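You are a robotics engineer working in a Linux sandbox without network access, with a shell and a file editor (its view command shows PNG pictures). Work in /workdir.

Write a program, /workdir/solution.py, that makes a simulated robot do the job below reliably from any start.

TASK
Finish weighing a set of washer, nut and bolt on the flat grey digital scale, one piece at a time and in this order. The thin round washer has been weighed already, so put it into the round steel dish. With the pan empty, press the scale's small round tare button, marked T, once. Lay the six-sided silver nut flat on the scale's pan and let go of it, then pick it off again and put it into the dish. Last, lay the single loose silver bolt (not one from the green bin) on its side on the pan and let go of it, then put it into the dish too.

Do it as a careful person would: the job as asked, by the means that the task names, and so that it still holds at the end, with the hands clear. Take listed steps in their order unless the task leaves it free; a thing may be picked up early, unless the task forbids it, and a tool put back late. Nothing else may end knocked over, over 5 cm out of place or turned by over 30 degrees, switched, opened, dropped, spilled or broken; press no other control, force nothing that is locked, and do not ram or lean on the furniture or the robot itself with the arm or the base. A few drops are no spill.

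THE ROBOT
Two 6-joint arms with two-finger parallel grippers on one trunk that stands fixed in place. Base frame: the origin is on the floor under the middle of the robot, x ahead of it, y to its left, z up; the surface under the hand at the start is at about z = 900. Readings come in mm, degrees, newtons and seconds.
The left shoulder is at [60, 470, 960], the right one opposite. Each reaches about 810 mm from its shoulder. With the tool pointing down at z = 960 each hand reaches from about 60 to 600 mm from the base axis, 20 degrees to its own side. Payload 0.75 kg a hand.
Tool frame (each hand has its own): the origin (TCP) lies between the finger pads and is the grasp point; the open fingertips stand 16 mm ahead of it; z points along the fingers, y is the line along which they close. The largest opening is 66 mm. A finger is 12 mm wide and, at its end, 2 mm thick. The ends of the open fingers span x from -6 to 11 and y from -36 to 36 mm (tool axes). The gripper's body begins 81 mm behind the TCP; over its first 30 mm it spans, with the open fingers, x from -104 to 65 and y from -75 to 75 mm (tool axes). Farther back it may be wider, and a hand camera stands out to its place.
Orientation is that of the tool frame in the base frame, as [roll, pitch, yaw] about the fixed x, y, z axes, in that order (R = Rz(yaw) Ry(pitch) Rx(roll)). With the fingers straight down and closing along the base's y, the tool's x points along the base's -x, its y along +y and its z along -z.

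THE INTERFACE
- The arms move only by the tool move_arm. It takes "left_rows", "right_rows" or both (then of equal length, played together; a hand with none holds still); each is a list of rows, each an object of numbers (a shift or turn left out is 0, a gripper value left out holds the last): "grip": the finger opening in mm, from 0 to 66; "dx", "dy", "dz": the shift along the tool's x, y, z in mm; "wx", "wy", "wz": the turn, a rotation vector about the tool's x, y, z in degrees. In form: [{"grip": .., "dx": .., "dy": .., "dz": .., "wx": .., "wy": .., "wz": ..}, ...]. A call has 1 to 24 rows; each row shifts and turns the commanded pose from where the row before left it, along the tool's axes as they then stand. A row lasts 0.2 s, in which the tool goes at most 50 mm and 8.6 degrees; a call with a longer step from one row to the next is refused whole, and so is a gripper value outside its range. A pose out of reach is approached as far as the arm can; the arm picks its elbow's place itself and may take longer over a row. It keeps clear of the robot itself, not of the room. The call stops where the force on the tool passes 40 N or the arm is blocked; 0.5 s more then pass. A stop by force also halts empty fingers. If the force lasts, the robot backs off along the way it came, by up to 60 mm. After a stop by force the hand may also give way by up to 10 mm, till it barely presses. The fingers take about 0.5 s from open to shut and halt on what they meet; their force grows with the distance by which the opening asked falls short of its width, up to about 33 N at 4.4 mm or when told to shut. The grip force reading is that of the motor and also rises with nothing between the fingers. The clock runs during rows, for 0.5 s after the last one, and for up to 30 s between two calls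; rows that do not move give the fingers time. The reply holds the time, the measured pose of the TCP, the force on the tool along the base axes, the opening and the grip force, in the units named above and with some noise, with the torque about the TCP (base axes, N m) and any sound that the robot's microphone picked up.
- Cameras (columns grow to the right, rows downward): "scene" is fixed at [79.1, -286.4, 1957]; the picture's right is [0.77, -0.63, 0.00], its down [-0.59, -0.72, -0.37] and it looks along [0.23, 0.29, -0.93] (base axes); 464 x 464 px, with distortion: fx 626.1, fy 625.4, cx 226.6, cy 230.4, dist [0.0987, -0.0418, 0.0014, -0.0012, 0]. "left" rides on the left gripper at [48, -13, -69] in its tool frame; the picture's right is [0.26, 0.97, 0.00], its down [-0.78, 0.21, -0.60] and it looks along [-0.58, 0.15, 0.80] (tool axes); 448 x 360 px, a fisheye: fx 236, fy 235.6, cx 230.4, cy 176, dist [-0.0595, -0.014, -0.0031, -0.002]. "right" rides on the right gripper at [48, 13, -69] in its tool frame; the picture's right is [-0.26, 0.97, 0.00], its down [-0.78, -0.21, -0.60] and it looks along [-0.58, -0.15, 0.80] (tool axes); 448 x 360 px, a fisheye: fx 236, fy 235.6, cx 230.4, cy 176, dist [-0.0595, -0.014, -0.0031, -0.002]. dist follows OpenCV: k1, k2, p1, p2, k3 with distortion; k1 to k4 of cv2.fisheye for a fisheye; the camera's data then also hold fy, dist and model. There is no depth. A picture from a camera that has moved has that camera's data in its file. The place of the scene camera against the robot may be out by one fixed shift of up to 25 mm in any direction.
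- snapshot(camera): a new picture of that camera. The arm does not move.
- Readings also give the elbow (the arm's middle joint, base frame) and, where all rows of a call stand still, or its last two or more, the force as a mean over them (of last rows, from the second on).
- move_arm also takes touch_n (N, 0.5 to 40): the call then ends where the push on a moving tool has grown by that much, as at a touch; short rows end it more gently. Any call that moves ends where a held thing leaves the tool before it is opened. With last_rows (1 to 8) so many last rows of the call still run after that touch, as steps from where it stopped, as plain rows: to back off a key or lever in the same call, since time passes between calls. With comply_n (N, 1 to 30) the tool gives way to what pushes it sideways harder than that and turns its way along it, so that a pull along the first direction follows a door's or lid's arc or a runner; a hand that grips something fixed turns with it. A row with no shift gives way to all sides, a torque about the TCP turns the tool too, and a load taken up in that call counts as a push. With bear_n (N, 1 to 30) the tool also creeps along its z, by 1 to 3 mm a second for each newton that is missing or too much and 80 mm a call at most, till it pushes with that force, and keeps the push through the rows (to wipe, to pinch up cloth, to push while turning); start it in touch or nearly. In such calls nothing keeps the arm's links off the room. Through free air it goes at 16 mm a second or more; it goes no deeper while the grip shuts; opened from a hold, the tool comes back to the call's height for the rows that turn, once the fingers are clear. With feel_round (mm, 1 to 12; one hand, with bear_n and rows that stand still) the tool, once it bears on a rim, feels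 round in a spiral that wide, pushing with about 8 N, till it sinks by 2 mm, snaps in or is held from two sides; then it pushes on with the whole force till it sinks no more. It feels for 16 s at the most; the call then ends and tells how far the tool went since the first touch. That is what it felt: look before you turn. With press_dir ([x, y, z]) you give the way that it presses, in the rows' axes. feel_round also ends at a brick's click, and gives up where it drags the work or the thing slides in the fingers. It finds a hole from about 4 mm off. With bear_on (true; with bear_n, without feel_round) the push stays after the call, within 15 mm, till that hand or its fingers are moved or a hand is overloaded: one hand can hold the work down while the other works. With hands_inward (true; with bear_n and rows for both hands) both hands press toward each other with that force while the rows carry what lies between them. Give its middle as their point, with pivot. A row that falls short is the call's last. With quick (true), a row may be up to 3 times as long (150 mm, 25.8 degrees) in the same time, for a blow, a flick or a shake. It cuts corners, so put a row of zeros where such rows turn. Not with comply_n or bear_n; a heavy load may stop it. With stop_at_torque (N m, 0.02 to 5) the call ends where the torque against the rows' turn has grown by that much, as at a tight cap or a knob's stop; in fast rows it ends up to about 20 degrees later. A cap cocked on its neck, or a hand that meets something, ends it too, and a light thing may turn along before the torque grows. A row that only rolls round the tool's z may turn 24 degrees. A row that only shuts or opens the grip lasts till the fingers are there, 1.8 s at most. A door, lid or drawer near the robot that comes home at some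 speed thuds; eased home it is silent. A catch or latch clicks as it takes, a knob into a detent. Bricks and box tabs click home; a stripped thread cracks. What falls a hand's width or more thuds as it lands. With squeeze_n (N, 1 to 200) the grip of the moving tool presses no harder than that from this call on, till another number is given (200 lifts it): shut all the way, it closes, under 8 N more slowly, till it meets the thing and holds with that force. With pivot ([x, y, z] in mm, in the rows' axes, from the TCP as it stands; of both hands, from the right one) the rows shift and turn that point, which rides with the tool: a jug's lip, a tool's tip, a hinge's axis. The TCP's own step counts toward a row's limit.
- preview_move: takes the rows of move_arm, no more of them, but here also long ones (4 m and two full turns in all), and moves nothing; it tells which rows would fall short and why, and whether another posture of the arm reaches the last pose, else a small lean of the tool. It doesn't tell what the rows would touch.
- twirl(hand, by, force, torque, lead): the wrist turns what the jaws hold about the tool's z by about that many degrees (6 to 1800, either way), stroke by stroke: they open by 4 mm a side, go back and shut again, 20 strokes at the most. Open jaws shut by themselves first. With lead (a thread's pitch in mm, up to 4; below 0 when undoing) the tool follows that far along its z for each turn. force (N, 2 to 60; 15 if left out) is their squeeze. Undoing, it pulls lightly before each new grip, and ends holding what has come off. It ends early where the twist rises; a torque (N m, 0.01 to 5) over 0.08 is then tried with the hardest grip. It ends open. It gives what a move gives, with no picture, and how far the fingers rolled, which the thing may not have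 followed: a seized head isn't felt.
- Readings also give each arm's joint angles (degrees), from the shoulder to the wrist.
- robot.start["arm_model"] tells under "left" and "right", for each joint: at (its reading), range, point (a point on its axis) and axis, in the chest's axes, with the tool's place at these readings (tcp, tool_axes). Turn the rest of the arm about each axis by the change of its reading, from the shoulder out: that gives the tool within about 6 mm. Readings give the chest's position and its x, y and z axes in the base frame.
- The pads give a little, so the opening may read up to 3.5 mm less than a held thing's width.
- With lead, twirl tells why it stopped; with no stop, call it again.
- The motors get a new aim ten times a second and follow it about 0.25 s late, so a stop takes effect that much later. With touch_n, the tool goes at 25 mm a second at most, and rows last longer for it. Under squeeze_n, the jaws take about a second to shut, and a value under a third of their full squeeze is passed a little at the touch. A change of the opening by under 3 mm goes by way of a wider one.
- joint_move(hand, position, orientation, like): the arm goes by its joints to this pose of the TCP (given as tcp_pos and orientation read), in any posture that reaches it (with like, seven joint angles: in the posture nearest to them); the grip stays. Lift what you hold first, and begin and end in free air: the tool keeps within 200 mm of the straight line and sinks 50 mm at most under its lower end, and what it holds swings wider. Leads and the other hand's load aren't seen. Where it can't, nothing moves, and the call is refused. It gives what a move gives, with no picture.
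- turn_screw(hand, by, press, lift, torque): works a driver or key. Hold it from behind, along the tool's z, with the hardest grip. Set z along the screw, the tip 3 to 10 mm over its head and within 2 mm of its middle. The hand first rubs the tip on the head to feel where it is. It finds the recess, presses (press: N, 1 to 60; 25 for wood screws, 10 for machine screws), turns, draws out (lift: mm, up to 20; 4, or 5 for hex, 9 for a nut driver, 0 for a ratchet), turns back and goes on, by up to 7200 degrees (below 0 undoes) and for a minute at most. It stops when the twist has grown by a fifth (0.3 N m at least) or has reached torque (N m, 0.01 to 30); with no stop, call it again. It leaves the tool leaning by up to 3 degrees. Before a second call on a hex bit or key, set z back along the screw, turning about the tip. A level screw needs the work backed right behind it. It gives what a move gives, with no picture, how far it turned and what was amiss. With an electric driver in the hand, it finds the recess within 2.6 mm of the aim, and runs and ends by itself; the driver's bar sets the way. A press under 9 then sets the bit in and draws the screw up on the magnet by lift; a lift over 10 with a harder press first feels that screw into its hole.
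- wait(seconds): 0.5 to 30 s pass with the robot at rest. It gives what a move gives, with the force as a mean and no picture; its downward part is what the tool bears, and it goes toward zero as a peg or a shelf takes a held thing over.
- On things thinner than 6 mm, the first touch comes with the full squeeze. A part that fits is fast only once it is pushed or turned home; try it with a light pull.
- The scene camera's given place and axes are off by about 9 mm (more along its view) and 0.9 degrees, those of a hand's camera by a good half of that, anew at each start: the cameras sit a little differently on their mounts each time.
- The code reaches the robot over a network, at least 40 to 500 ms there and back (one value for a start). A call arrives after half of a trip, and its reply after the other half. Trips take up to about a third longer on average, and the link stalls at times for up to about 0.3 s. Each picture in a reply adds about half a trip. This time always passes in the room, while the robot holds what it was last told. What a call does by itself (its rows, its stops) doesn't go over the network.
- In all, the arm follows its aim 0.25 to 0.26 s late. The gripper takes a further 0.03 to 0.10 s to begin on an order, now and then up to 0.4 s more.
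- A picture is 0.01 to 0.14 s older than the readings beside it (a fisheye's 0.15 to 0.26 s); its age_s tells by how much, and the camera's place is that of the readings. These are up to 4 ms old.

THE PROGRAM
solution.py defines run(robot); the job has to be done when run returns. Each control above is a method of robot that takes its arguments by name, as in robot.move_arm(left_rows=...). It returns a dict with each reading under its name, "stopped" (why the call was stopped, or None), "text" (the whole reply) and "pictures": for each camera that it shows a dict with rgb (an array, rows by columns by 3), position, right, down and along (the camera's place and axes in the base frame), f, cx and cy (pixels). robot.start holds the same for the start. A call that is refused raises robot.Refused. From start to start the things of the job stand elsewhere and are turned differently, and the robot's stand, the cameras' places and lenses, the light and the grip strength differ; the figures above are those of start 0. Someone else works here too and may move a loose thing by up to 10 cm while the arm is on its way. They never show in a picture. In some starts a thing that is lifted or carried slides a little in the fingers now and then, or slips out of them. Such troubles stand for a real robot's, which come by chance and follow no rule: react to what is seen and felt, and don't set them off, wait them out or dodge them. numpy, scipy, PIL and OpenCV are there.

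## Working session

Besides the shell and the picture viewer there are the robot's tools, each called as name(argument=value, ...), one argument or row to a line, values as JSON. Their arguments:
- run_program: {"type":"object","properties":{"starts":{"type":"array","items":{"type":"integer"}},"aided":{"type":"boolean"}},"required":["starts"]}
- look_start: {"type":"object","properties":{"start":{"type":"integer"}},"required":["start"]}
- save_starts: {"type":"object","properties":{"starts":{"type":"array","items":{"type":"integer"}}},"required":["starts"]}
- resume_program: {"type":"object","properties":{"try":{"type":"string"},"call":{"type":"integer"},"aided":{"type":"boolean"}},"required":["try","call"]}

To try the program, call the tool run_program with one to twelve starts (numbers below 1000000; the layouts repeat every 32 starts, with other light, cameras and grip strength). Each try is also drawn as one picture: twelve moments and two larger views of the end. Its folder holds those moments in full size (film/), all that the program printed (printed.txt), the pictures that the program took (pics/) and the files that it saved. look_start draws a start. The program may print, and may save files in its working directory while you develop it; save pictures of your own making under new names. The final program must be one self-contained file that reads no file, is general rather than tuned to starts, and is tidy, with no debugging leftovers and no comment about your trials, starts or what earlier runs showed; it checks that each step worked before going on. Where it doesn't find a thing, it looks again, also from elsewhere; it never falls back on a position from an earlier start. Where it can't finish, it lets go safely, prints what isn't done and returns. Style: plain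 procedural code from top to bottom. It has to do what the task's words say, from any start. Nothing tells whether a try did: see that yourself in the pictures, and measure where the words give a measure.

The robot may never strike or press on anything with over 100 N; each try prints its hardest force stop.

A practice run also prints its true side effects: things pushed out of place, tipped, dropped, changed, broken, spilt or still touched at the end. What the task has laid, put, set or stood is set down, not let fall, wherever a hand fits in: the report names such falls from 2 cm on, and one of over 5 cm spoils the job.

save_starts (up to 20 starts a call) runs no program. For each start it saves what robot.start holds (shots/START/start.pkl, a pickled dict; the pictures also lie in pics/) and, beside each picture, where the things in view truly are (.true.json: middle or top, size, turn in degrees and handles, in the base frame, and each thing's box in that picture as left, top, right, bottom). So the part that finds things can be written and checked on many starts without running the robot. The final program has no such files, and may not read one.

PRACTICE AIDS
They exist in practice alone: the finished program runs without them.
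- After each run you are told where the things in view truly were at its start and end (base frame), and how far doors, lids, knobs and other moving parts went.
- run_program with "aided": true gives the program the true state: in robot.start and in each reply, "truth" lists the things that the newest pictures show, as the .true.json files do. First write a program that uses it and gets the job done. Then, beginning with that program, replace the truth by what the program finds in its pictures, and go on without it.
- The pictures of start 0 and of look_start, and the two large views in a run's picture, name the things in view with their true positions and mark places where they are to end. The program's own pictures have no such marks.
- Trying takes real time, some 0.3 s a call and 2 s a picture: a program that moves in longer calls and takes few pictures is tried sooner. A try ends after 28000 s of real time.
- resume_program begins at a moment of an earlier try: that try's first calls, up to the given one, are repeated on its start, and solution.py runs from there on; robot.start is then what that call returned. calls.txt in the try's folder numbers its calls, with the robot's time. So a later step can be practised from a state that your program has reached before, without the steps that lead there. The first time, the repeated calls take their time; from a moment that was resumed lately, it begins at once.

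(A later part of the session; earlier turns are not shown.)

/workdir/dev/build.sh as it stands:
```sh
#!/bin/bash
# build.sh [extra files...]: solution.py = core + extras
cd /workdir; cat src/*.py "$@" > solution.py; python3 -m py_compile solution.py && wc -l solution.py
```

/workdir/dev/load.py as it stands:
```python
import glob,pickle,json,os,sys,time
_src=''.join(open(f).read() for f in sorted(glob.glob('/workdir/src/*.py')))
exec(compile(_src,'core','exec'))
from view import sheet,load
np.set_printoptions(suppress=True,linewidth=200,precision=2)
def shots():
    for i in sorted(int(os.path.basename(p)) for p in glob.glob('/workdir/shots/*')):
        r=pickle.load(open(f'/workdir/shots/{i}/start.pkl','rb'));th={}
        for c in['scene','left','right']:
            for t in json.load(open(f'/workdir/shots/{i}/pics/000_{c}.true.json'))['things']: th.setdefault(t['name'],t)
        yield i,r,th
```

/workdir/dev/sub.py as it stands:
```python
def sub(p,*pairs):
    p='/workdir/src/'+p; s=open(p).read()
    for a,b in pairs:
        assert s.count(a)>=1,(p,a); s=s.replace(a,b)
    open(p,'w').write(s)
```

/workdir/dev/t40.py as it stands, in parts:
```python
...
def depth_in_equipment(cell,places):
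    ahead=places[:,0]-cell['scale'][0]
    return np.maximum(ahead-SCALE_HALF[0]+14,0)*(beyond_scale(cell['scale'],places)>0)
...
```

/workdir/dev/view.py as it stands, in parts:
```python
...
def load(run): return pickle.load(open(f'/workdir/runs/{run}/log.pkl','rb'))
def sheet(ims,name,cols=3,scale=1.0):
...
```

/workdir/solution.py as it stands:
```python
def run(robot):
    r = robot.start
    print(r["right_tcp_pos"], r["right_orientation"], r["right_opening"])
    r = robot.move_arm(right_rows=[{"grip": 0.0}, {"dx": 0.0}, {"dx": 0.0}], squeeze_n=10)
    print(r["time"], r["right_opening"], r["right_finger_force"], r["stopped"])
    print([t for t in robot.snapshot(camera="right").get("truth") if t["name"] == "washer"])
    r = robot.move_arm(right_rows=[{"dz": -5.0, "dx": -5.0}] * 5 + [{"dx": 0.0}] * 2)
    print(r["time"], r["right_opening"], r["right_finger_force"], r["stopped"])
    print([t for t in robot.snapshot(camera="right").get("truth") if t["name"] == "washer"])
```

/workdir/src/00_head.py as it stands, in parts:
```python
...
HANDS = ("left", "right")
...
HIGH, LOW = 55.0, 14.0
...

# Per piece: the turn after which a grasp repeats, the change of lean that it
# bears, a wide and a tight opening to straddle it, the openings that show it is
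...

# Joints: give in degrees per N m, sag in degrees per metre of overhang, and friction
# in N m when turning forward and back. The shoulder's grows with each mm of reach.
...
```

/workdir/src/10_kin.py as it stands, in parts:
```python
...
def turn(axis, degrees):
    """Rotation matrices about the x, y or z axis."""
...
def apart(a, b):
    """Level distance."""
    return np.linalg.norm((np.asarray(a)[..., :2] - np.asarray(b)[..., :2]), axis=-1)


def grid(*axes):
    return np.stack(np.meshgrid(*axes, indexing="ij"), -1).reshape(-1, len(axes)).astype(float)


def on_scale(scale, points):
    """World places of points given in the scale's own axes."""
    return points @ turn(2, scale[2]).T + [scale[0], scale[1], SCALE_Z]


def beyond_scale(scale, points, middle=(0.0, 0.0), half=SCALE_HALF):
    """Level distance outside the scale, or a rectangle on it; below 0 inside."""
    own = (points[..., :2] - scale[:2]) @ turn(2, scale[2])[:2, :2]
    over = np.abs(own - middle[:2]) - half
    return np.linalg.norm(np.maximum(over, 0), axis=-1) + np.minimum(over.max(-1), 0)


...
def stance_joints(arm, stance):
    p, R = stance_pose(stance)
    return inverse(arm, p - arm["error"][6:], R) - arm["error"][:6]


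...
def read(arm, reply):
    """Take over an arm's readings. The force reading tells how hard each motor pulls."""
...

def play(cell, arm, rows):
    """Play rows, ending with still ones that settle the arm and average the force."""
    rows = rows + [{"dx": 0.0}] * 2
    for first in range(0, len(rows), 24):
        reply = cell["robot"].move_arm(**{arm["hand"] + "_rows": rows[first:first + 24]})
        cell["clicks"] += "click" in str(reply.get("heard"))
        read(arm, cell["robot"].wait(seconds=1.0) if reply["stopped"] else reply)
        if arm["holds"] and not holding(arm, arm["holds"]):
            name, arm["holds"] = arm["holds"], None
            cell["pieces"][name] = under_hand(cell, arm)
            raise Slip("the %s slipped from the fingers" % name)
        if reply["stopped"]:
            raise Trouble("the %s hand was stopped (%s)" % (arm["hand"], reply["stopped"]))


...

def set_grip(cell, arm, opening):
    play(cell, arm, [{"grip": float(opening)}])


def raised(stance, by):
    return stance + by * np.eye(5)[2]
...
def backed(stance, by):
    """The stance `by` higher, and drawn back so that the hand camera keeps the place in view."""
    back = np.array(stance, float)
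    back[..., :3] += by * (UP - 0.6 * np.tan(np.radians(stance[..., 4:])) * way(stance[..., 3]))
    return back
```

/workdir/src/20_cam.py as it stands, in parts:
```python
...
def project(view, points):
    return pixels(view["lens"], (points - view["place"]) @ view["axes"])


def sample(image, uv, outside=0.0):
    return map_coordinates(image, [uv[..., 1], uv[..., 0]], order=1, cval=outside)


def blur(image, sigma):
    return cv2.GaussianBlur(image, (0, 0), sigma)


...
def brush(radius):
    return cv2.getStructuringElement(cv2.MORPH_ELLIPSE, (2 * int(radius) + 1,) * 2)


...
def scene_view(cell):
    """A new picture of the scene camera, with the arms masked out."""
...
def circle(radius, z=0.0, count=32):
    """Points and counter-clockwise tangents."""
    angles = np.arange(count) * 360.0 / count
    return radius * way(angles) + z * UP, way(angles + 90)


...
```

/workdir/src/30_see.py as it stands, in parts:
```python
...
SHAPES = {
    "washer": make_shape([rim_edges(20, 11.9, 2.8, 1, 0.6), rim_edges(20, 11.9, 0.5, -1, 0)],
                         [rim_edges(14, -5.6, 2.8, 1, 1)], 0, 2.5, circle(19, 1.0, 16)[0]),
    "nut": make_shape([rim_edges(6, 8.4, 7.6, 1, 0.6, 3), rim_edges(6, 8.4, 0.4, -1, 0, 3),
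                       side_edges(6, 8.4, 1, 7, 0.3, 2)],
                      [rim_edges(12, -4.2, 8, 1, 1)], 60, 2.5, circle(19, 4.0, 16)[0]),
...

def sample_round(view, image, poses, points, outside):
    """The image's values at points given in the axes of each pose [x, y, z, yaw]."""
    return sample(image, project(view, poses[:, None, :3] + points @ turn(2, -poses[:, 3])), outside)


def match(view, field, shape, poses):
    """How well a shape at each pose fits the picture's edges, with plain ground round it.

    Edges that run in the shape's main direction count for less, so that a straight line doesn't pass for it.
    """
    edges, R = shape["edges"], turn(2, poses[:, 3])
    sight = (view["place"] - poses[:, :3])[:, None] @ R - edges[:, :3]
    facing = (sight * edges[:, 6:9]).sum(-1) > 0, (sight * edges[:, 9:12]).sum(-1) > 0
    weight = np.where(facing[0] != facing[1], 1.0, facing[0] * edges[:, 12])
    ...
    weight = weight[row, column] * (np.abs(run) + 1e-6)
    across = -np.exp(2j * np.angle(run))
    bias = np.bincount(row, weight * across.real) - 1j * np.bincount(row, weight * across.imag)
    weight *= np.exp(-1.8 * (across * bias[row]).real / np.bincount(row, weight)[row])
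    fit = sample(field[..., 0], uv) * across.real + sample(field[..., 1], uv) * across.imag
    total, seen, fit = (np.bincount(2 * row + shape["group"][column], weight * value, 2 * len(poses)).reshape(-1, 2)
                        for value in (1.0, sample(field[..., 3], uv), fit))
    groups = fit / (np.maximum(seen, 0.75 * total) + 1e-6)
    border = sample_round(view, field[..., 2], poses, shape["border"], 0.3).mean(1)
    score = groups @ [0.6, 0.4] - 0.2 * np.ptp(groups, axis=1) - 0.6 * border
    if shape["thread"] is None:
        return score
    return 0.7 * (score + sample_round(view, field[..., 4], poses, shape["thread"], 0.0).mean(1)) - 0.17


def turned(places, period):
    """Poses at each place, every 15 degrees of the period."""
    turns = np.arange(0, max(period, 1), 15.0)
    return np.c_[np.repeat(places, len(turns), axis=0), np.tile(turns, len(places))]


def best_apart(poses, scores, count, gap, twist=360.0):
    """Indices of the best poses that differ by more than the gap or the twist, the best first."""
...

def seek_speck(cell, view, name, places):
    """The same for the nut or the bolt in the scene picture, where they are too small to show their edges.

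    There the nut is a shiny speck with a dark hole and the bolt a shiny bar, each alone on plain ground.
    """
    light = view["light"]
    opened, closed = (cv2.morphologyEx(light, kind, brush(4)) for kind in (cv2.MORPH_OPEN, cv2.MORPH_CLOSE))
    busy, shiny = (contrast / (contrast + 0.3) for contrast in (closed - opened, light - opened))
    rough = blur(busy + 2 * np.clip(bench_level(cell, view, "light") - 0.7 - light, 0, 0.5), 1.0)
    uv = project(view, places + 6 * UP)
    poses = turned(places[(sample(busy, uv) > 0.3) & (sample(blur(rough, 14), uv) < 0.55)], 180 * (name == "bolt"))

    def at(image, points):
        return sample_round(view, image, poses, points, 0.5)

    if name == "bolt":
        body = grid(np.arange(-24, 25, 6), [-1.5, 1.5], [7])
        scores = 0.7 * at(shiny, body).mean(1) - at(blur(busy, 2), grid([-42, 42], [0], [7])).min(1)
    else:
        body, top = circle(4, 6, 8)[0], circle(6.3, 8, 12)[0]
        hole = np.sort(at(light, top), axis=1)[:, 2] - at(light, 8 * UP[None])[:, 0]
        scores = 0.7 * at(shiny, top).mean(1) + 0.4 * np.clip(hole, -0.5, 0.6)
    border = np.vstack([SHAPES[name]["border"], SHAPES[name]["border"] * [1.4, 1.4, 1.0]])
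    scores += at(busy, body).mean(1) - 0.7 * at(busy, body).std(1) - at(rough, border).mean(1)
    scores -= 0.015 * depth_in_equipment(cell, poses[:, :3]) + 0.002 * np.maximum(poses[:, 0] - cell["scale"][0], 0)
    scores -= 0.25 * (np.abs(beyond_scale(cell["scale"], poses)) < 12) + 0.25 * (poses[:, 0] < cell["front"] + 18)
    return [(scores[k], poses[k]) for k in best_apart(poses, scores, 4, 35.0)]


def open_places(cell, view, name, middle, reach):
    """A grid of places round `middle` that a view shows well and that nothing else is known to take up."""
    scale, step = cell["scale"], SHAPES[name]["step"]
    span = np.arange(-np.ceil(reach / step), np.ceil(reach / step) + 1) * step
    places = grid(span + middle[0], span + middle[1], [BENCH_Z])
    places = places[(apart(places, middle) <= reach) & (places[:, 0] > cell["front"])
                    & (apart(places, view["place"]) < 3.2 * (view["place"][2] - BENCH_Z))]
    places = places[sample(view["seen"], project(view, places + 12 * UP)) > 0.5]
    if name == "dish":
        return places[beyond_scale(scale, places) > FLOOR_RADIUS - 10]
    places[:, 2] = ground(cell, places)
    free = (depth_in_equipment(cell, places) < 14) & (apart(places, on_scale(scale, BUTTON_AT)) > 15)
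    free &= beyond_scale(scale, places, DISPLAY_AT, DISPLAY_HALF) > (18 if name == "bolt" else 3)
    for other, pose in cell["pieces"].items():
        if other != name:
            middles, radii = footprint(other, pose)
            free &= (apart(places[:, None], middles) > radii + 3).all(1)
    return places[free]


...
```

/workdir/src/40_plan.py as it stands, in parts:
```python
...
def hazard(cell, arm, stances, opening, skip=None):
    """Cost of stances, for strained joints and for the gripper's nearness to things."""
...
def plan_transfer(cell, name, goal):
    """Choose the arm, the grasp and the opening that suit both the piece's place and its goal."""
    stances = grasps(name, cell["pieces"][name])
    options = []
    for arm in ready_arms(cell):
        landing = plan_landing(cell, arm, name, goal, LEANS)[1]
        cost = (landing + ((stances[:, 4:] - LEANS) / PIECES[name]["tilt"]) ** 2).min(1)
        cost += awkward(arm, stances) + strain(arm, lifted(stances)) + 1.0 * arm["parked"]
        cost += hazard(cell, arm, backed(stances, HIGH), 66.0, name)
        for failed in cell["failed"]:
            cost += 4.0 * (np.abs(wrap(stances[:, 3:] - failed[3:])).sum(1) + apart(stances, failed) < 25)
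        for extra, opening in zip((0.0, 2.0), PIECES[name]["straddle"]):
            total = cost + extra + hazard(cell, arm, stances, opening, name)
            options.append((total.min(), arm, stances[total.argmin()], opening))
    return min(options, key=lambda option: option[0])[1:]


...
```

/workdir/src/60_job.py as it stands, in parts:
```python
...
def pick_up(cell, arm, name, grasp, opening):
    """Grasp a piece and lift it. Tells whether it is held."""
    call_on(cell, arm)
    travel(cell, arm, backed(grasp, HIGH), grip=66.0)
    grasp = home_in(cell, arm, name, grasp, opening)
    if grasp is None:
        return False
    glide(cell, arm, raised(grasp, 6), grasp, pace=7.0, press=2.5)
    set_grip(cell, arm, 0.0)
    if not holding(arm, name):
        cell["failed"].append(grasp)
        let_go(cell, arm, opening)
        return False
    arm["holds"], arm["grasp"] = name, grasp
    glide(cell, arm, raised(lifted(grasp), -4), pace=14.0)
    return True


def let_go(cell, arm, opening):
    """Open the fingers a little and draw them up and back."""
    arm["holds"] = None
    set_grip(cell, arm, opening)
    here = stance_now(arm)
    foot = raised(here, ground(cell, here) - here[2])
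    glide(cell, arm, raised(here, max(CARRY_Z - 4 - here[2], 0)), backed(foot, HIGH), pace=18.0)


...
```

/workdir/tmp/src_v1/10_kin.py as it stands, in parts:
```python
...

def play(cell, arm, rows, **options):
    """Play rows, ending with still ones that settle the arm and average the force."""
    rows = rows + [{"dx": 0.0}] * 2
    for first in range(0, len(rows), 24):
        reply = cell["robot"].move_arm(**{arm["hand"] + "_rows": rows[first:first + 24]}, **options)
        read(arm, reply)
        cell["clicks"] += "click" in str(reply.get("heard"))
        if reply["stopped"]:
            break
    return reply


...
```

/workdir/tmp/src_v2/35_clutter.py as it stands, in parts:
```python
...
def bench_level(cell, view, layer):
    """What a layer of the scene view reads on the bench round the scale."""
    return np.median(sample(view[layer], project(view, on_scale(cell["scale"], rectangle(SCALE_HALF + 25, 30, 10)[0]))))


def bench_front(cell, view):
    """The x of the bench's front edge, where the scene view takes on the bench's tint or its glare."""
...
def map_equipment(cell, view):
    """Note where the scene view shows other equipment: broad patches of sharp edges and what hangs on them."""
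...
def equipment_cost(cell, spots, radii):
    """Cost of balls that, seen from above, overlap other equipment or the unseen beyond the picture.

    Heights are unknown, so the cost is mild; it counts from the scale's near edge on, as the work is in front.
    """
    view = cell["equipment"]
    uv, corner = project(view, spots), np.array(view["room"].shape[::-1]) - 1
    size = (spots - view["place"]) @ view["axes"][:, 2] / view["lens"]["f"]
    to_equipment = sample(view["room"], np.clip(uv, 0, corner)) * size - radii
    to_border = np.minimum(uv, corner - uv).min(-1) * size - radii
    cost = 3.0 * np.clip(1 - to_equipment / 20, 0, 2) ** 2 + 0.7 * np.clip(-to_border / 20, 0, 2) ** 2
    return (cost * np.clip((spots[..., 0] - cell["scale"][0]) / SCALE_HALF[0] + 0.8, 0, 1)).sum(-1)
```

resume_program(
  try="014_start97",
  call=24,
  aided=true,
)

```text
start 97: the program ran to its end; ended at 69 s after 4 calls; force stops 0; side effects: washer is still touched; picture: runs/015_start97/film.png
truly, at the start (base frame, mm): washer middle [532.0, -76.0, 919.0], turned -82.0 degrees; steel parts dish middle [305.0, -52.0, 915.0], turned 86.0 degrees; digital scale tare button middle [425.0, -14.0, 919.0], slid to -0.0 (shut 0.0, open 2.0); nut middle [370.0, -182.0, 904.0], turned -96.0 degrees; digital scale pan top [480.0, -118.0, 918.0], turned -180.0 degrees; bolt middle [446.0, 93.0, 909.0], turned -179.0 degrees; beige nutrunner bit middle [531.0, -269.0, 1003.0], turned to 0.0 degrees (shut 0.0, open 360.0); digital scale middle [480.0, -100.0, 909.0], turned -180.0 degrees; work bench fixture clamp middle [637.0, -97.0, 1013.0], turned to 31.0 degrees (shut 0.0, open 95.0); latch plate middle [571.0, -400.0, 906.0], turned 0.0 degrees
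truly, at the end (base frame, mm): washer middle [530.0, -79.0, 926.0], turned -74.0 degrees; steel parts dish middle [305.0, -52.0, 915.0], turned 86.0 degrees; digital scale tare button middle [425.0, -14.0, 919.0], slid to -0.0 (shut 0.0, open 2.0); nut middle [370.0, -182.0, 904.0], turned -96.0 degrees; digital scale pan top [480.0, -118.0, 918.0], turned -180.0 degrees; bolt middle [446.0, 93.0, 909.0], turned -179.0 degrees; digital scale middle [480.0, -100.0, 909.0], turned -180.0 degrees; work bench fixture clamp middle [637.0, -97.0, 1013.0], turned to 31.0 degrees (shut 0.0, open 95.0); beige nutrunner bit middle [531.0, -269.0, 1003.0], turned to 0.0 degrees (shut 0.0, open 360.0); work bench fixture swing stop middle [770.0, 27.0, 1043.0], turned to -90.0 degrees (shut -90.0, open 0.0); angle nutrunner middle [751.0, -266.0, 940.0], turned 0.0 degrees; latch plate middle [571.0, -400.0, 906.0], turned 0.0 degrees; tester zero key middle [640.0, 615.0, 952.0], slid to -0.0 (shut 0.0, open 2.0); inspection lamp switch middle [820.0, 120.0, 930.0], turned to -0.0 degrees (shut 0.0, open 90.0); work bench sensor lead middle [882.0, -150.0, 943.0]; inspection lamp middle [828.0, 120.0, 1038.0], turned 0.0 degrees
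truly, parts that move: digital scale tare button slides from 0 (shut) to 2 (open) mm: -0 at the start, -0 to -0 on the way, -0 at the end; beige nutrunner bit turns from 0 (shut) to 360 (open) degrees: 0 at the start, 0 to 0 on the way, 0 at the end; work bench fixture clamp turns from 0 (shut) to 95 (open) degrees: 31 at the start, 31 to 31 on the way, 31 at the end; tester zero key slides from 0 (shut) to 2 (open) mm: -0 at the start, -0 to -0 on the way, -0 at the end; black link arm bush slides from 0 (shut) to 10 (open) mm: 0 at the start, 0 to 0 on the way, 0 at the end; blue link arm bush slides from 0 (shut) to 10 (open) mm: 0 at the start, 0 to 0 on the way, 0 at the end; work bench fixture swing stop turns from -90 (shut) to 0 (open) degrees: -90 at the start, -90 to -90 on the way, -90 at the end; beige nutrunner trigger turns from 0 (shut) to 8 (open) degrees: -0 at the start, -0 to -0 on the way, -0 at the end
[524.8, -74.9, 937.5] [-178.1, 45.6, -177.3] 39.8
66.4 22.5 9.1 None
[{'name': 'washer', 'centre': [533.0, -76.0, 919.0], 'size': [24.0, 24.0, 3.0], 'yaw': -74.0, 'tilt': 0, 'foot_top_z': [918.0, 921.0]}]
68.6 22.5 9.0 None
[{'name': 'washer', 'centre': [529.0, -79.0, 926.0], 'size': [24.0, 24.0, 3.0], 'yaw': -74.0, 'tilt': 3, 'foot_top_z': [924.0, 928.0]}]
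```

```bash
cd /workdir; sed -i 's/, squeeze_n=10)/)/' solution.py
```

```text
(no output)
```

resume_program(
  try="014_start97",
  call=24,
  aided=true,
)

```text
start 97: the program ran to its end; ended at 68 s after 4 calls; force stops 0; side effects: washer is still touched; picture: runs/016_start97/film.png
truly, at the start (base frame, mm): washer middle [532.0, -76.0, 919.0], turned -82.0 degrees; steel parts dish middle [305.0, -52.0, 915.0], turned 86.0 degrees; digital scale tare button middle [425.0, -14.0, 919.0], slid to -0.0 (shut 0.0, open 2.0); nut middle [370.0, -182.0, 904.0], turned -96.0 degrees; digital scale pan top [480.0, -118.0, 918.0], turned -180.0 degrees; bolt middle [446.0, 93.0, 909.0], turned -179.0 degrees; beige nutrunner bit middle [531.0, -269.0, 1003.0], turned to 0.0 degrees (shut 0.0, open 360.0); digital scale middle [480.0, -100.0, 909.0], turned -180.0 degrees; work bench fixture clamp middle [637.0, -97.0, 1013.0], turned to 31.0 degrees (shut 0.0, open 95.0); latch plate middle [571.0, -400.0, 906.0], turned 0.0 degrees
truly, at the end (base frame, mm): washer middle [529.0, -78.0, 927.0], turned -78.0 degrees; steel parts dish middle [305.0, -52.0, 915.0], turned 86.0 degrees; digital scale tare button middle [425.0, -14.0, 919.0], slid to -0.0 (shut 0.0, open 2.0); digital scale pan top [480.0, -118.0, 918.0], turned 180.0 degrees; bolt middle [446.0, 93.0, 909.0], turned -179.0 degrees; digital scale middle [480.0, -100.0, 909.0], turned 180.0 degrees; work bench fixture clamp middle [637.0, -97.0, 1013.0], turned to 31.0 degrees (shut 0.0, open 95.0); beige nutrunner bit middle [531.0, -269.0, 1003.0], turned to 0.0 degrees (shut 0.0, open 360.0); angle nutrunner middle [751.0, -266.0, 940.0], turned 0.0 degrees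; latch plate middle [571.0, -400.0, 906.0], turned 0.0 degrees; tester on key middle [640.0, 575.0, 952.0], slid to -0.0 (shut 0.0, open 2.0); tester zero key middle [640.0, 615.0, 952.0], slid to -0.0 (shut 0.0, open 2.0); latch plate middle [696.0, -405.0, 906.0], turned 0.0 degrees; microfibre cloth middle [676.0, 361.0, 903.0]
truly, parts that move: digital scale tare button slides from 0 (shut) to 2 (open) mm: -0 at the start, -0 to -0 on the way, -0 at the end; beige nutrunner bit turns from 0 (shut) to 360 (open) degrees: 0 at the start, 0 to 0 on the way, 0 at the end; work bench fixture clamp turns from 0 (shut) to 95 (open) degrees: 31 at the start, 31 to 31 on the way, 31 at the end; tester on key slides from 0 (shut) to 2 (open) mm: -0 at the start, -0 to -0 on the way, -0 at the end; tester zero key slides from 0 (shut) to 2 (open) mm: -0 at the start, -0 to -0 on the way, -0 at the end; latch plate right screw turns from 0 (shut) to 1080 (open) degrees: 0 at the start, 0 to 0 on the way, 0 at the end
[524.8, -74.9, 937.5] [-178.1, 45.6, -177.3] 39.8
65.4 21.9 33.2 None
[{'name': 'washer', 'centre': [533.0, -75.0, 919.0], 'size': [24.0, 24.0, 3.0], 'yaw': -79.0, 'tilt': 0, 'foot_top_z': [918.0, 921.0]}]
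67.6 22.0 32.8 None
[{'name': 'washer', 'centre': [529.0, -78.0, 926.0], 'size': [24.0, 24.0, 3.0], 'yaw': -78.0, 'tilt': 2, 'foot_top_z': [925.0, 928.0]}]
```

```bash
cd /workdir/dev; cat t21.py | head -50; python3 - <<'E'
from data import *
ims=[]
for run in ('014_start106','012_start74','014_start108'):
    L=load(run);p=[r['pictures']['scene'] for n,r,k in L if n=='snapshot' and 'scene' in r['pictures']][1]
    ims.append(p['rgb'][130:430,20:320])
sheet(ims,'a',3,1.5)
E
```

```text
import os; os.environ['OMP_NUM_THREADS']=os.environ['OPENBLAS_NUM_THREADS']='1'
from data import *
import multiprocessing as mp
cv2.setNumThreads(1)
F=pickle.load(open('/workdir/tmp/S.pkl','rb'))
def work(i):
    f=F[i];cell=dict(f['cell'],pieces=dict(washer=f['true']['washer']));v=f['view'];cell['front']=bench_front(cell,v);map_equipment(cell,v)
    scr=cell['scale'][:2]+np.array([[105,-280],[105,-320]]);out=[cell['front']-cell['scale'][0],depth_in_equipment(cell,np.c_[scr,[900,900]]).min()]
    for n in('bolt','nut'):
        h=sight_from_afar(cell,v,n,cell['scale'],450);t=f['true'][n]
        hid=sample(v['seen'],project(v,t[None,:3]+circle(25)[0])).min()<1
        good=[x for x in h if apart(x[1],t)<18];bad=[x for x in h if apart(x[1],t)>=40];cell['pieces'][n]=t
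        out.append((n,np.nan if hid else good[0][0] if good else 0,bad[0][0] if bad else 0,i,t,bad[0][1] if bad else t,depth_in_equipment(cell,t[None,:3])[0]))
    return out
with mp.Pool(2) as P: R=P.map(work,range(len(F)),1)
print('front',np.sort([r[0] for r in R])[[0,1,2,30,-3,-2,-1]],'screw depth',np.sort([r[1] for r in R])[:10]);ims=[]
for k in(2,3):
    X=[r[k] for r in R];T=sorted([x for x in X if x[1]==x[1]],key=lambda x:x[1]-x[2]);B=sorted(X,key=lambda x:-x[2])
    print(X[0][0],len(T),'margin',np.array([x[1]-x[2] for x in T[:10]]),'true',np.sort([x[1] for x in T])[:6],'false',np.array([x[2] for x in B[:8]]),'depth',np.sort([x[6] for x in X])[-3:])
    for x in T[:6]: ims+=[label(crop(F[x[3]],x[4][:3],55,115)[0],'T%.2f %s'%(x[1],F[x[3]]['tag'])),label(crop(F[x[3]],x[5][:3],55,115)[0],'F%.2f'%x[2])]
    for x in B[:12]: ims+=[label(crop(F[x[3]],x[5][:3],55,115)[0],'F%.2f %s'%(x[2],F[x[3]]['tag']))]
sheet(ims,'a',12)
```

View /workdir/tmp/a.png

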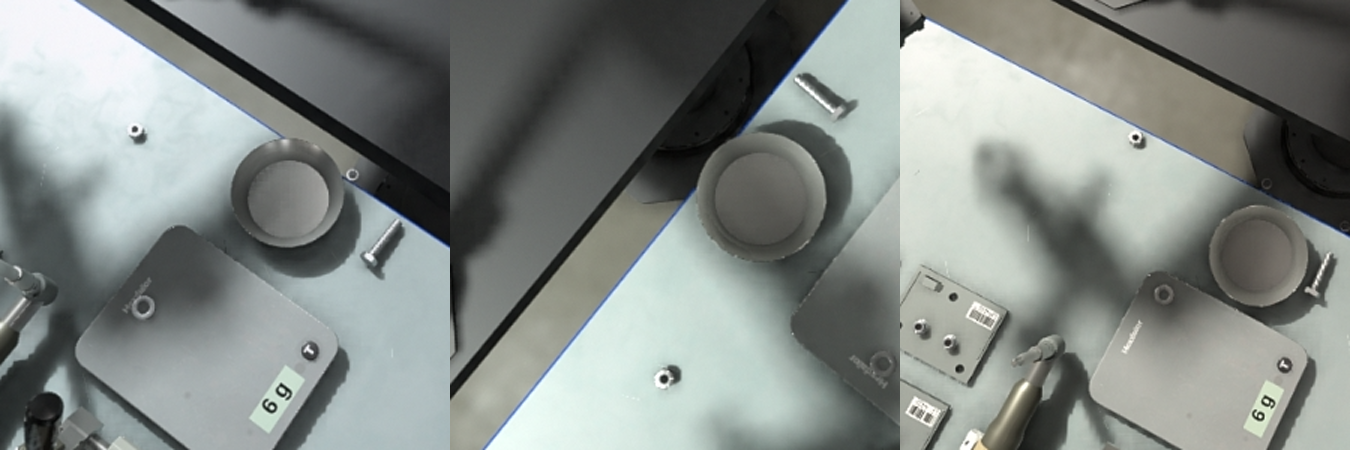

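```bash
cd /workdir/dev; ls ../runs/014_start106 ../runs/014_start106/pics | head -20; cat sc.py; ls ../shots | wc -l
```

```text
../runs/014_start106:
calls.txt
film
film.png
log.pkl
notes.txt
pics
printed.txt
solution.py

../runs/014_start106/pics:
000_left.json
000_left.png
000_right.json
000_right.png
000_scene.json
000_scene.png
004_scene.json
004_scene.png
005_scene.json
from data import *
class Fake:
    def __init__(s,p): s.p=p
    def snapshot(s,camera): return dict(pictures={camera:s.p})
def scenes():
    J=[]
    for run in sorted(glob.glob('/workdir/runs/0*')):
        run=os.path.basename(run)
        if int(run[:3])<9 or not os.path.exists(f'/workdir/runs/{run}/log.pkl'): continue
        L=load(run); no=int(run.split('start')[1].split('_')[0])
        th={}
        for i in range(no%32,128,32):
            if os.path.exists(f'/workdir/shots/{i}'):
                for c in['scene','left','right']:
                    for t in json.load(open(f'/workdir/shots/{i}/pics/000_{c}.true.json'))['things']: th.setdefault(t['name'],t)
        if any(n not in th for n in PIECES): continue
        for name,r,k in L:
            if name=='snapshot' and k['tag'] in('survey','locate_scale') and 'scene' in r['pictures']:
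                J.append(('%dp'%no,dict(prev,arm_model=L[0][1]['arm_model'],pictures=dict(L[0][1]['pictures'],**r['pictures'])),th));break
            prev=r
    J=list({j[0]:j for j in J}.values())
    return J+[(str(i),r,th) for i,r,th in shots() if all(n in th for n in PIECES)]
def prep(job):
    tag,st,th=job;p=st['pictures']['scene']
    cell=dict(robot=Fake(p),arms=[make_arm(st,h) for h in HANDS],pieces={},overhead=camera_pose(p))
    locate_scale(cell);v=scene_view(cell);seen=cell['scale']
    S=tpose(th['digital scale']);S=np.r_[S[:2],wrap(S[3]-180)]
    def tw(n):
        q=tpose(th[n]);return np.r_[on_scale(seen,(q[:3]-on_scale(S,0*UP))@turn(2,S[2]))[:2],q[2],q[3]]
    cell['dish']=tw('steel parts dish')[:3];cell.pop('robot')
    return dict(tag=tag,cell=cell,view=v,rgb=p['rgb'],true={n:tw(n) for n in PIECES})
if __name__=='__main__':
    import multiprocessing as mp
    cv2.setNumThreads(1)
    with mp.Pool(2) as P: R=P.map(prep,scenes(),1)
    pickle.dump(R,open('/workdir/tmp/S.pkl','wb'));print(len(R))
56
```

```bash
cd /workdir/dev; python3 sc.py; python3 t21.py; python3 - <<'E'
from sub import sub
s=open('../src/30_see.py').read()
a=s.index('def seek_speck(');b=s.index('def open_places(')
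s=s[:a]+'''def seek_speck(cell, view, name, places):
    """The same for the nut or the bolt in the scene picture, where they are too small to show their edges.

    There the nut is a shiny speck with a dark hole and the bolt a shiny bar, each alone on the open bench.
    """
    light = view["light"]
    opened, closed = (cv2.morphologyEx(light, kind, brush(4)) for kind in (cv2.MORPH_OPEN, cv2.MORPH_CLOSE))
    busy, shiny = (contrast / (contrast + 0.3) for contrast in (closed - opened, light - opened))
    rough = blur(busy + 2 * np.clip(bench_level(cell, view, "light") - 0.7 - light, 0, 0.5), 1.0)
    uv = project(view, places + 6 * UP)
    poses = turned(places[(sample(busy, uv) > 0.3) & (sample(blur(rough, 10), uv) < 0.65)], 180 * (name == "bolt"))

    def at(image, points):
        return sample(image, project(view, placed(poses, points)), 0.5)

    def taken(points):
        return ((beyond_scale(cell["scale"], points) < 10) | (apart(points, cell["dish"]) < RIM_RADIUS + 10)
                | (points[..., 0] < cell["front"] + 12))

    if name == "bolt":
        body = grid(np.arange(-24, 25, 6), [-1.5, 1.5], [7])
        scores = 0.7 * at(shiny, body).mean(1) - at(blur(busy, 2), grid([-42, 42], [0], [7])).min(1)
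    else:
        body, top = circle(4, 6, 8)[0], circle(6.3, 8, 12)[0]
        hole = np.sort(at(light, top), axis=1)[:, 2] - at(light, 8 * UP[None])[:, 0]
        scores = 0.7 * at(shiny, top).mean(1) + 0.4 * np.clip(hole, -0.5, 0.6)
    border = np.vstack([SHAPES[name]["border"], SHAPES[name]["border"] * [1.4, 1.4, 1.0]])
    scores += at(busy, body).mean(1) - 0.7 * at(busy, body).std(1) - 0.35 * taken(placed(poses, body)).mean(1)
    scores -= np.where(taken(placed(poses, border)), 0.2, at(rough, border)).mean(1)
    scores -= 0.015 * depth_in_equipment(cell, poses[:, :3]) + 0.002 * np.maximum(poses[:, 0] - cell["scale"][0], 0)
    return [(scores[k], poses[k]) for k in best_apart(poses, scores, 4, 35.0)]


'''+s[b:]
a=s.index('def sample_round(');b=s.index('def match(')
s=s[:a]+'''def placed(poses, points):
    """World places of points given in the axes of each pose [x, y, z, yaw]."""
    return poses[:, None, :3] + points @ turn(2, -poses[:, 3])


'''+s[b:]
open('../src/30_see.py','w').write(s)
sub('30_see.py',('sample_round(view, field[..., 2], poses, shape["border"], 0.3)','sample(field[..., 2], project(view, placed(poses, shape["border"])), 0.3)'),
('sample_round(view, field[..., 4], poses, shape["thread"], 0.0)','sample(field[..., 4], project(view, placed(poses, shape["thread"])))'),
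("""    free = (depth_in_equipment(cell, places) < 14) & (apart(places, on_scale(scale, BUTTON_AT)) > 15)
    free &= beyond_scale(scale, places, DISPLAY_AT, DISPLAY_HALF) > (18 if name == "bolt" else 3)
""","""    sight = view["place"] - places
    seen_on = places + sight * np.maximum(SCALE_Z - PIECES[name]["height"] - places[:, 2:], 0) / sight[:, 2:]
    free = (depth_in_equipment(cell, places) < 14) & ((places[:, 2] == SCALE_Z) | (beyond_scale(scale, seen_on) > 0))
    free &= apart(places, on_scale(scale, BUTTON_AT)) > 15
    free &= beyond_scale(scale, places, DISPLAY_AT, DISPLAY_HALF) > (18 if name == "bolt" else 3)
"""))
E
python3 t21.py
```

```text
84
front [-328. -241. -241. -235. -232. -184. -184.] screw depth [34. 34. 34. 34. 34. 34. 34. 34. 34. 34.]
bolt 71 margin [-0.06  0.05  0.06  0.09  0.11  0.12  0.13  0.15  0.16  0.16] true [0.37 0.42 0.45 0.45 0.46 0.52] false [0.77 0.57 0.55 0.53 0.48 0.45 0.45 0.45] depth [0. 0. 0.]
nut 56 margin [-0.08  0.25  0.26  0.28  0.28  0.3   0.32  0.33  0.35  0.36] true [0.72 0.88 0.91 0.91 0.91 0.93] false [0.81 0.8  0.8  0.74 0.73 0.72 0.71 0.71] depth [0. 0. 0.]
front [-328. -241. -241. -235. -232. -184. -184.] screw depth [34. 34. 34. 34. 34. 34. 34. 34. 34. 34.]
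bolt 71 margin [-0.14  0.2   0.25  0.26  0.29  0.3   0.31  0.31  0.32  0.33] true [0.42 0.45 0.54 0.55 0.55 0.56] false [0.75 0.57 0.55 0.47 0.47 0.45 0.42 0.42] depth [0. 0. 0.]
nut 56 margin [-0.11  0.19  0.24  0.26  0.28  0.28  0.3   0.35  0.36  0.36] true [0.72 0.88 0.91 0.91 0.91 0.93] false [0.86 0.84 0.83 0.81 0.8  0.76 0.74 0.73] depth [0. 0. 0.]
```

View /workdir/tmp/a.png

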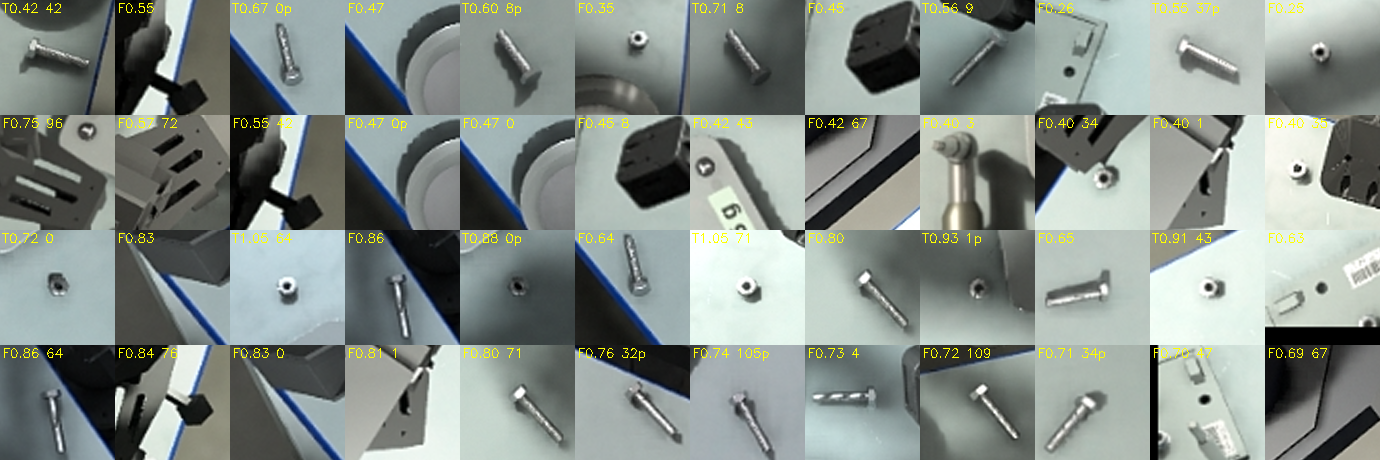

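```bash
cd /workdir/dev; python3 - <<'E'
from sub import sub
s=open('../src/00_head.py').read()
a=s.index('# Per piece:');b=s.index('# Joints: give')
s=s[:a]+'''# Per piece: the turn after which a grasp repeats, the lean and the change of lean that it bears,
# a wide and a tight opening to straddle it, the squeeze, the openings that show it is held,
# its height, and its footprint as discs [along its axis, radius].
PIECES = {
    "washer": dict(period=0, lean=22, tilt=12, straddle=(40, 31), squeeze=10, held=(18.5, 25.5), height=3.0,
                   discs=[[0, 12]]),
    "nut": dict(period=60, lean=32, tilt=3, straddle=(34, 23), squeeze=14, held=(12.5, 20.0), height=8.0,
                discs=[[0, 9]]),
    "bolt": dict(period=180, lean=36, tilt=6, straddle=(28, 17), squeeze=30, held=(6.0, 11.5), height=17.0,
                 discs=[[24, 10], [12, 5], [0, 5], [-12, 5], [-24, 5]]),
}

'''+s[b:]
open('../src/00_head.py','w').write(s)
sub('10_kin.py',("def play(cell, arm, rows):","def play(cell, arm, rows, **options):"),
("""rows[first:first + 24]})""","""rows[first:first + 24]}, **options)"""),
('''def set_grip(cell, arm, opening):
    play(cell, arm, [{"grip": float(opening)}])


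''',''))
sub('60_job.py',("    set_grip(cell, arm, 0.0)\n",'''    play(cell, arm, [{"grip": 0.0}], squeeze_n=PIECES[name]["squeeze"])\n'''),
("    set_grip(cell, arm, opening)\n",'''    play(cell, arm, [{"grip": float(opening)}])\n'''))
sub('40_plan.py',("""        cost += hazard(cell, arm, backed(stances, HIGH), 66.0, name)
""","""        cost += (np.maximum(stances[:, 4] - PIECES[name]["lean"], 0) / 7) ** 2
        cost += hazard(cell, arm, backed(stances, HIGH), 66.0, name)
"""))
sub('30_see.py',("""    scores -= 0.015 * depth""","""    scores -= 0.3 * sum(apart(poses, pose) < 45 for other, pose in cell["pieces"].items() if other != name)
    scores -= 0.015 * depth"""))
E
cat > t50.py <<'E'
# replan offline from logged states: t50.py run
from data import *
class Fake:
    def __init__(s,p): s.p=p
    def snapshot(s,camera): return dict(pictures={camera:s.p})
def cell_of(run):
    L=load(run);sc=[(r,k) for n,r,k in L if n=='snapshot' and 'scene' in r['pictures']][1]
    st=[k['state'] for n,r,k in L if n=='snapshot' and k['tag'].startswith('home_in')][0]
    cell=dict(robot=Fake(sc[0]['pictures']['scene']),scale=st['scale'],dish=st['dish'],overhead=st['overhead'],pieces=dict(st['pieces']),failed=[],arms=[dict(sc[1]['state']['arms'][h]) for h in HANDS])
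    v=scene_view(cell);cell['front']=bench_front(cell,v);map_equipment(cell,v)
    cell['arms']=[dict(st['arms'][h],sightings=[1],parked=False) for h in HANDS]
    return cell
if __name__=='__main__':
  for run in sys.argv[1:]:
    cell=cell_of(run)
    for n,g in(('washer','dish'),('nut','pan'),('bolt','pan')):
        arm,s,o=plan_transfer(cell,n,g);print(run,n,arm['hand'],s.round(),o,stance_joints(arm,s).round(),hazard(cell,arm,s[None],o,n).round(1))
E
python3 t50.py 014_start97 014_start103 014_start104 013_start77
```

```text
014_start97 washer right [546. -74. 918.   0.  40.] 40 [ 49. -42.  56. -38.  54.  64.] [3.2]
014_start97 nut right [ 385. -177.  900.    0.   20.] 34 [ 50. -69.  96. -20.  51.  59.] [0.]
014_start97 bolt left [464. 102. 900.   0.  40.] 28 [-56. -53.  80.  47.  49. -80.] [0.]
014_start103 washer right [548.  10. 918.  45.  40.] 40 [ 42. -37.  47.   3.  38.  -4.] [0.4]
014_start103 nut right [ 354. -195.  900.   60.   25.] 34 [ 34. -79. 111.  18.  35. -38.] [0.]
014_start103 bolt left [412. 213. 900. 255.  35.] 28 [-22. -57.  84. -41.  65. 102.] [0.]
014_start104 washer right [508. -38. 918.   0.  45.] 40 [ 56. -39.  54. -50.  53.  74.] [4.6]
014_start104 nut right [ 281. -205.  900.   60.   25.] 34 [ 47. -87. 121.   6.  31. -22.] [0.]
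014_start104 bolt left [452. 158. 900. 315.  35.] 28 [-34. -62.  92. -17.  28.  17.] [0.3]
013_start77 washer right [ 484. -108.  918.   15.   35.] 40 [ 42. -53.  73. -24.  43.  37.] [1.3]
013_start77 nut right [ 353. -204.  900.   60.   25.] 34 [ 31. -75. 107.  19.  41. -46.] [0.]
013_start77 bolt left [336. 172. 900.  30.  40.] 28 [ -62.  -57.   87.   40.   71. -113.] [0.]
```

```bash
cd /workdir/dev; python3 - <<'E'
from sub import sub
sub('35_clutter.py',("""    view = cell["equipment"]
    uv, corner""","""    view, spots = cell["equipment"], np.minimum(spots, [np.inf, np.inf, BENCH_Z + 110])
    uv, corner"""))
E
python3 t50.py 014_start97 014_start103 014_start104 013_start77 013_start0 014_start105| grep -v " bolt"; cd ..; dev/build.sh dev/wrap.py
```

```text
014_start97 washer right [546. -74. 918.  15.  35.] 40 [ 45. -44.  59. -24.  47.  40.] [0.4]
014_start97 nut right [ 385. -177.  900.    0.   10.] 34 [ 46. -65.  90.  -9.  59.  49.] [0.]
014_start103 washer right [548.  10. 918.  45.  40.] 40 [ 42. -37.  47.   3.  38.  -4.] [0.4]
014_start103 nut right [ 354. -195.  900.   60.   25.] 34 [ 34. -79. 111.  18.  35. -38.] [0.]
014_start104 washer right [508. -38. 918.  30.  35.] 40 [ 48. -44.  58. -19.  41.  23.] [2.9]
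014_start104 nut right [ 281. -205.  900.   60.   10.] 34 [ 49. -80. 109.  -2.  49. -14.] [0.]
013_start77 washer right [ 484. -108.  918.   30.   20.] 40 [ 38. -46.  58.  -4.  61.   5.] [0.2]
013_start77 nut right [ 353. -204.  900.   60.   20.] 34 [ 32. -73. 103.  13.  46. -40.] [0.]
013_start0 washer right [452. -63. 918.  15.  25.] 40 [ 49. -46.  58. -15.  59.  42.] [0.7]
013_start0 nut right [ 406. -162.  900.   60.   30.] 34 [ 34. -66.  96.  23.  36. -38.] [0.7]
014_start105 washer right [ 528. -109.  918.   45.   30.] 40 [ 39. -48.  64.   0.  43.  -5.] [0.1]
014_start105 nut right [ 313. -204.  900.   60.   20.] 34 [ 49. -80. 112.   2.  38. -13.] [0.]
1526 solution.py
```

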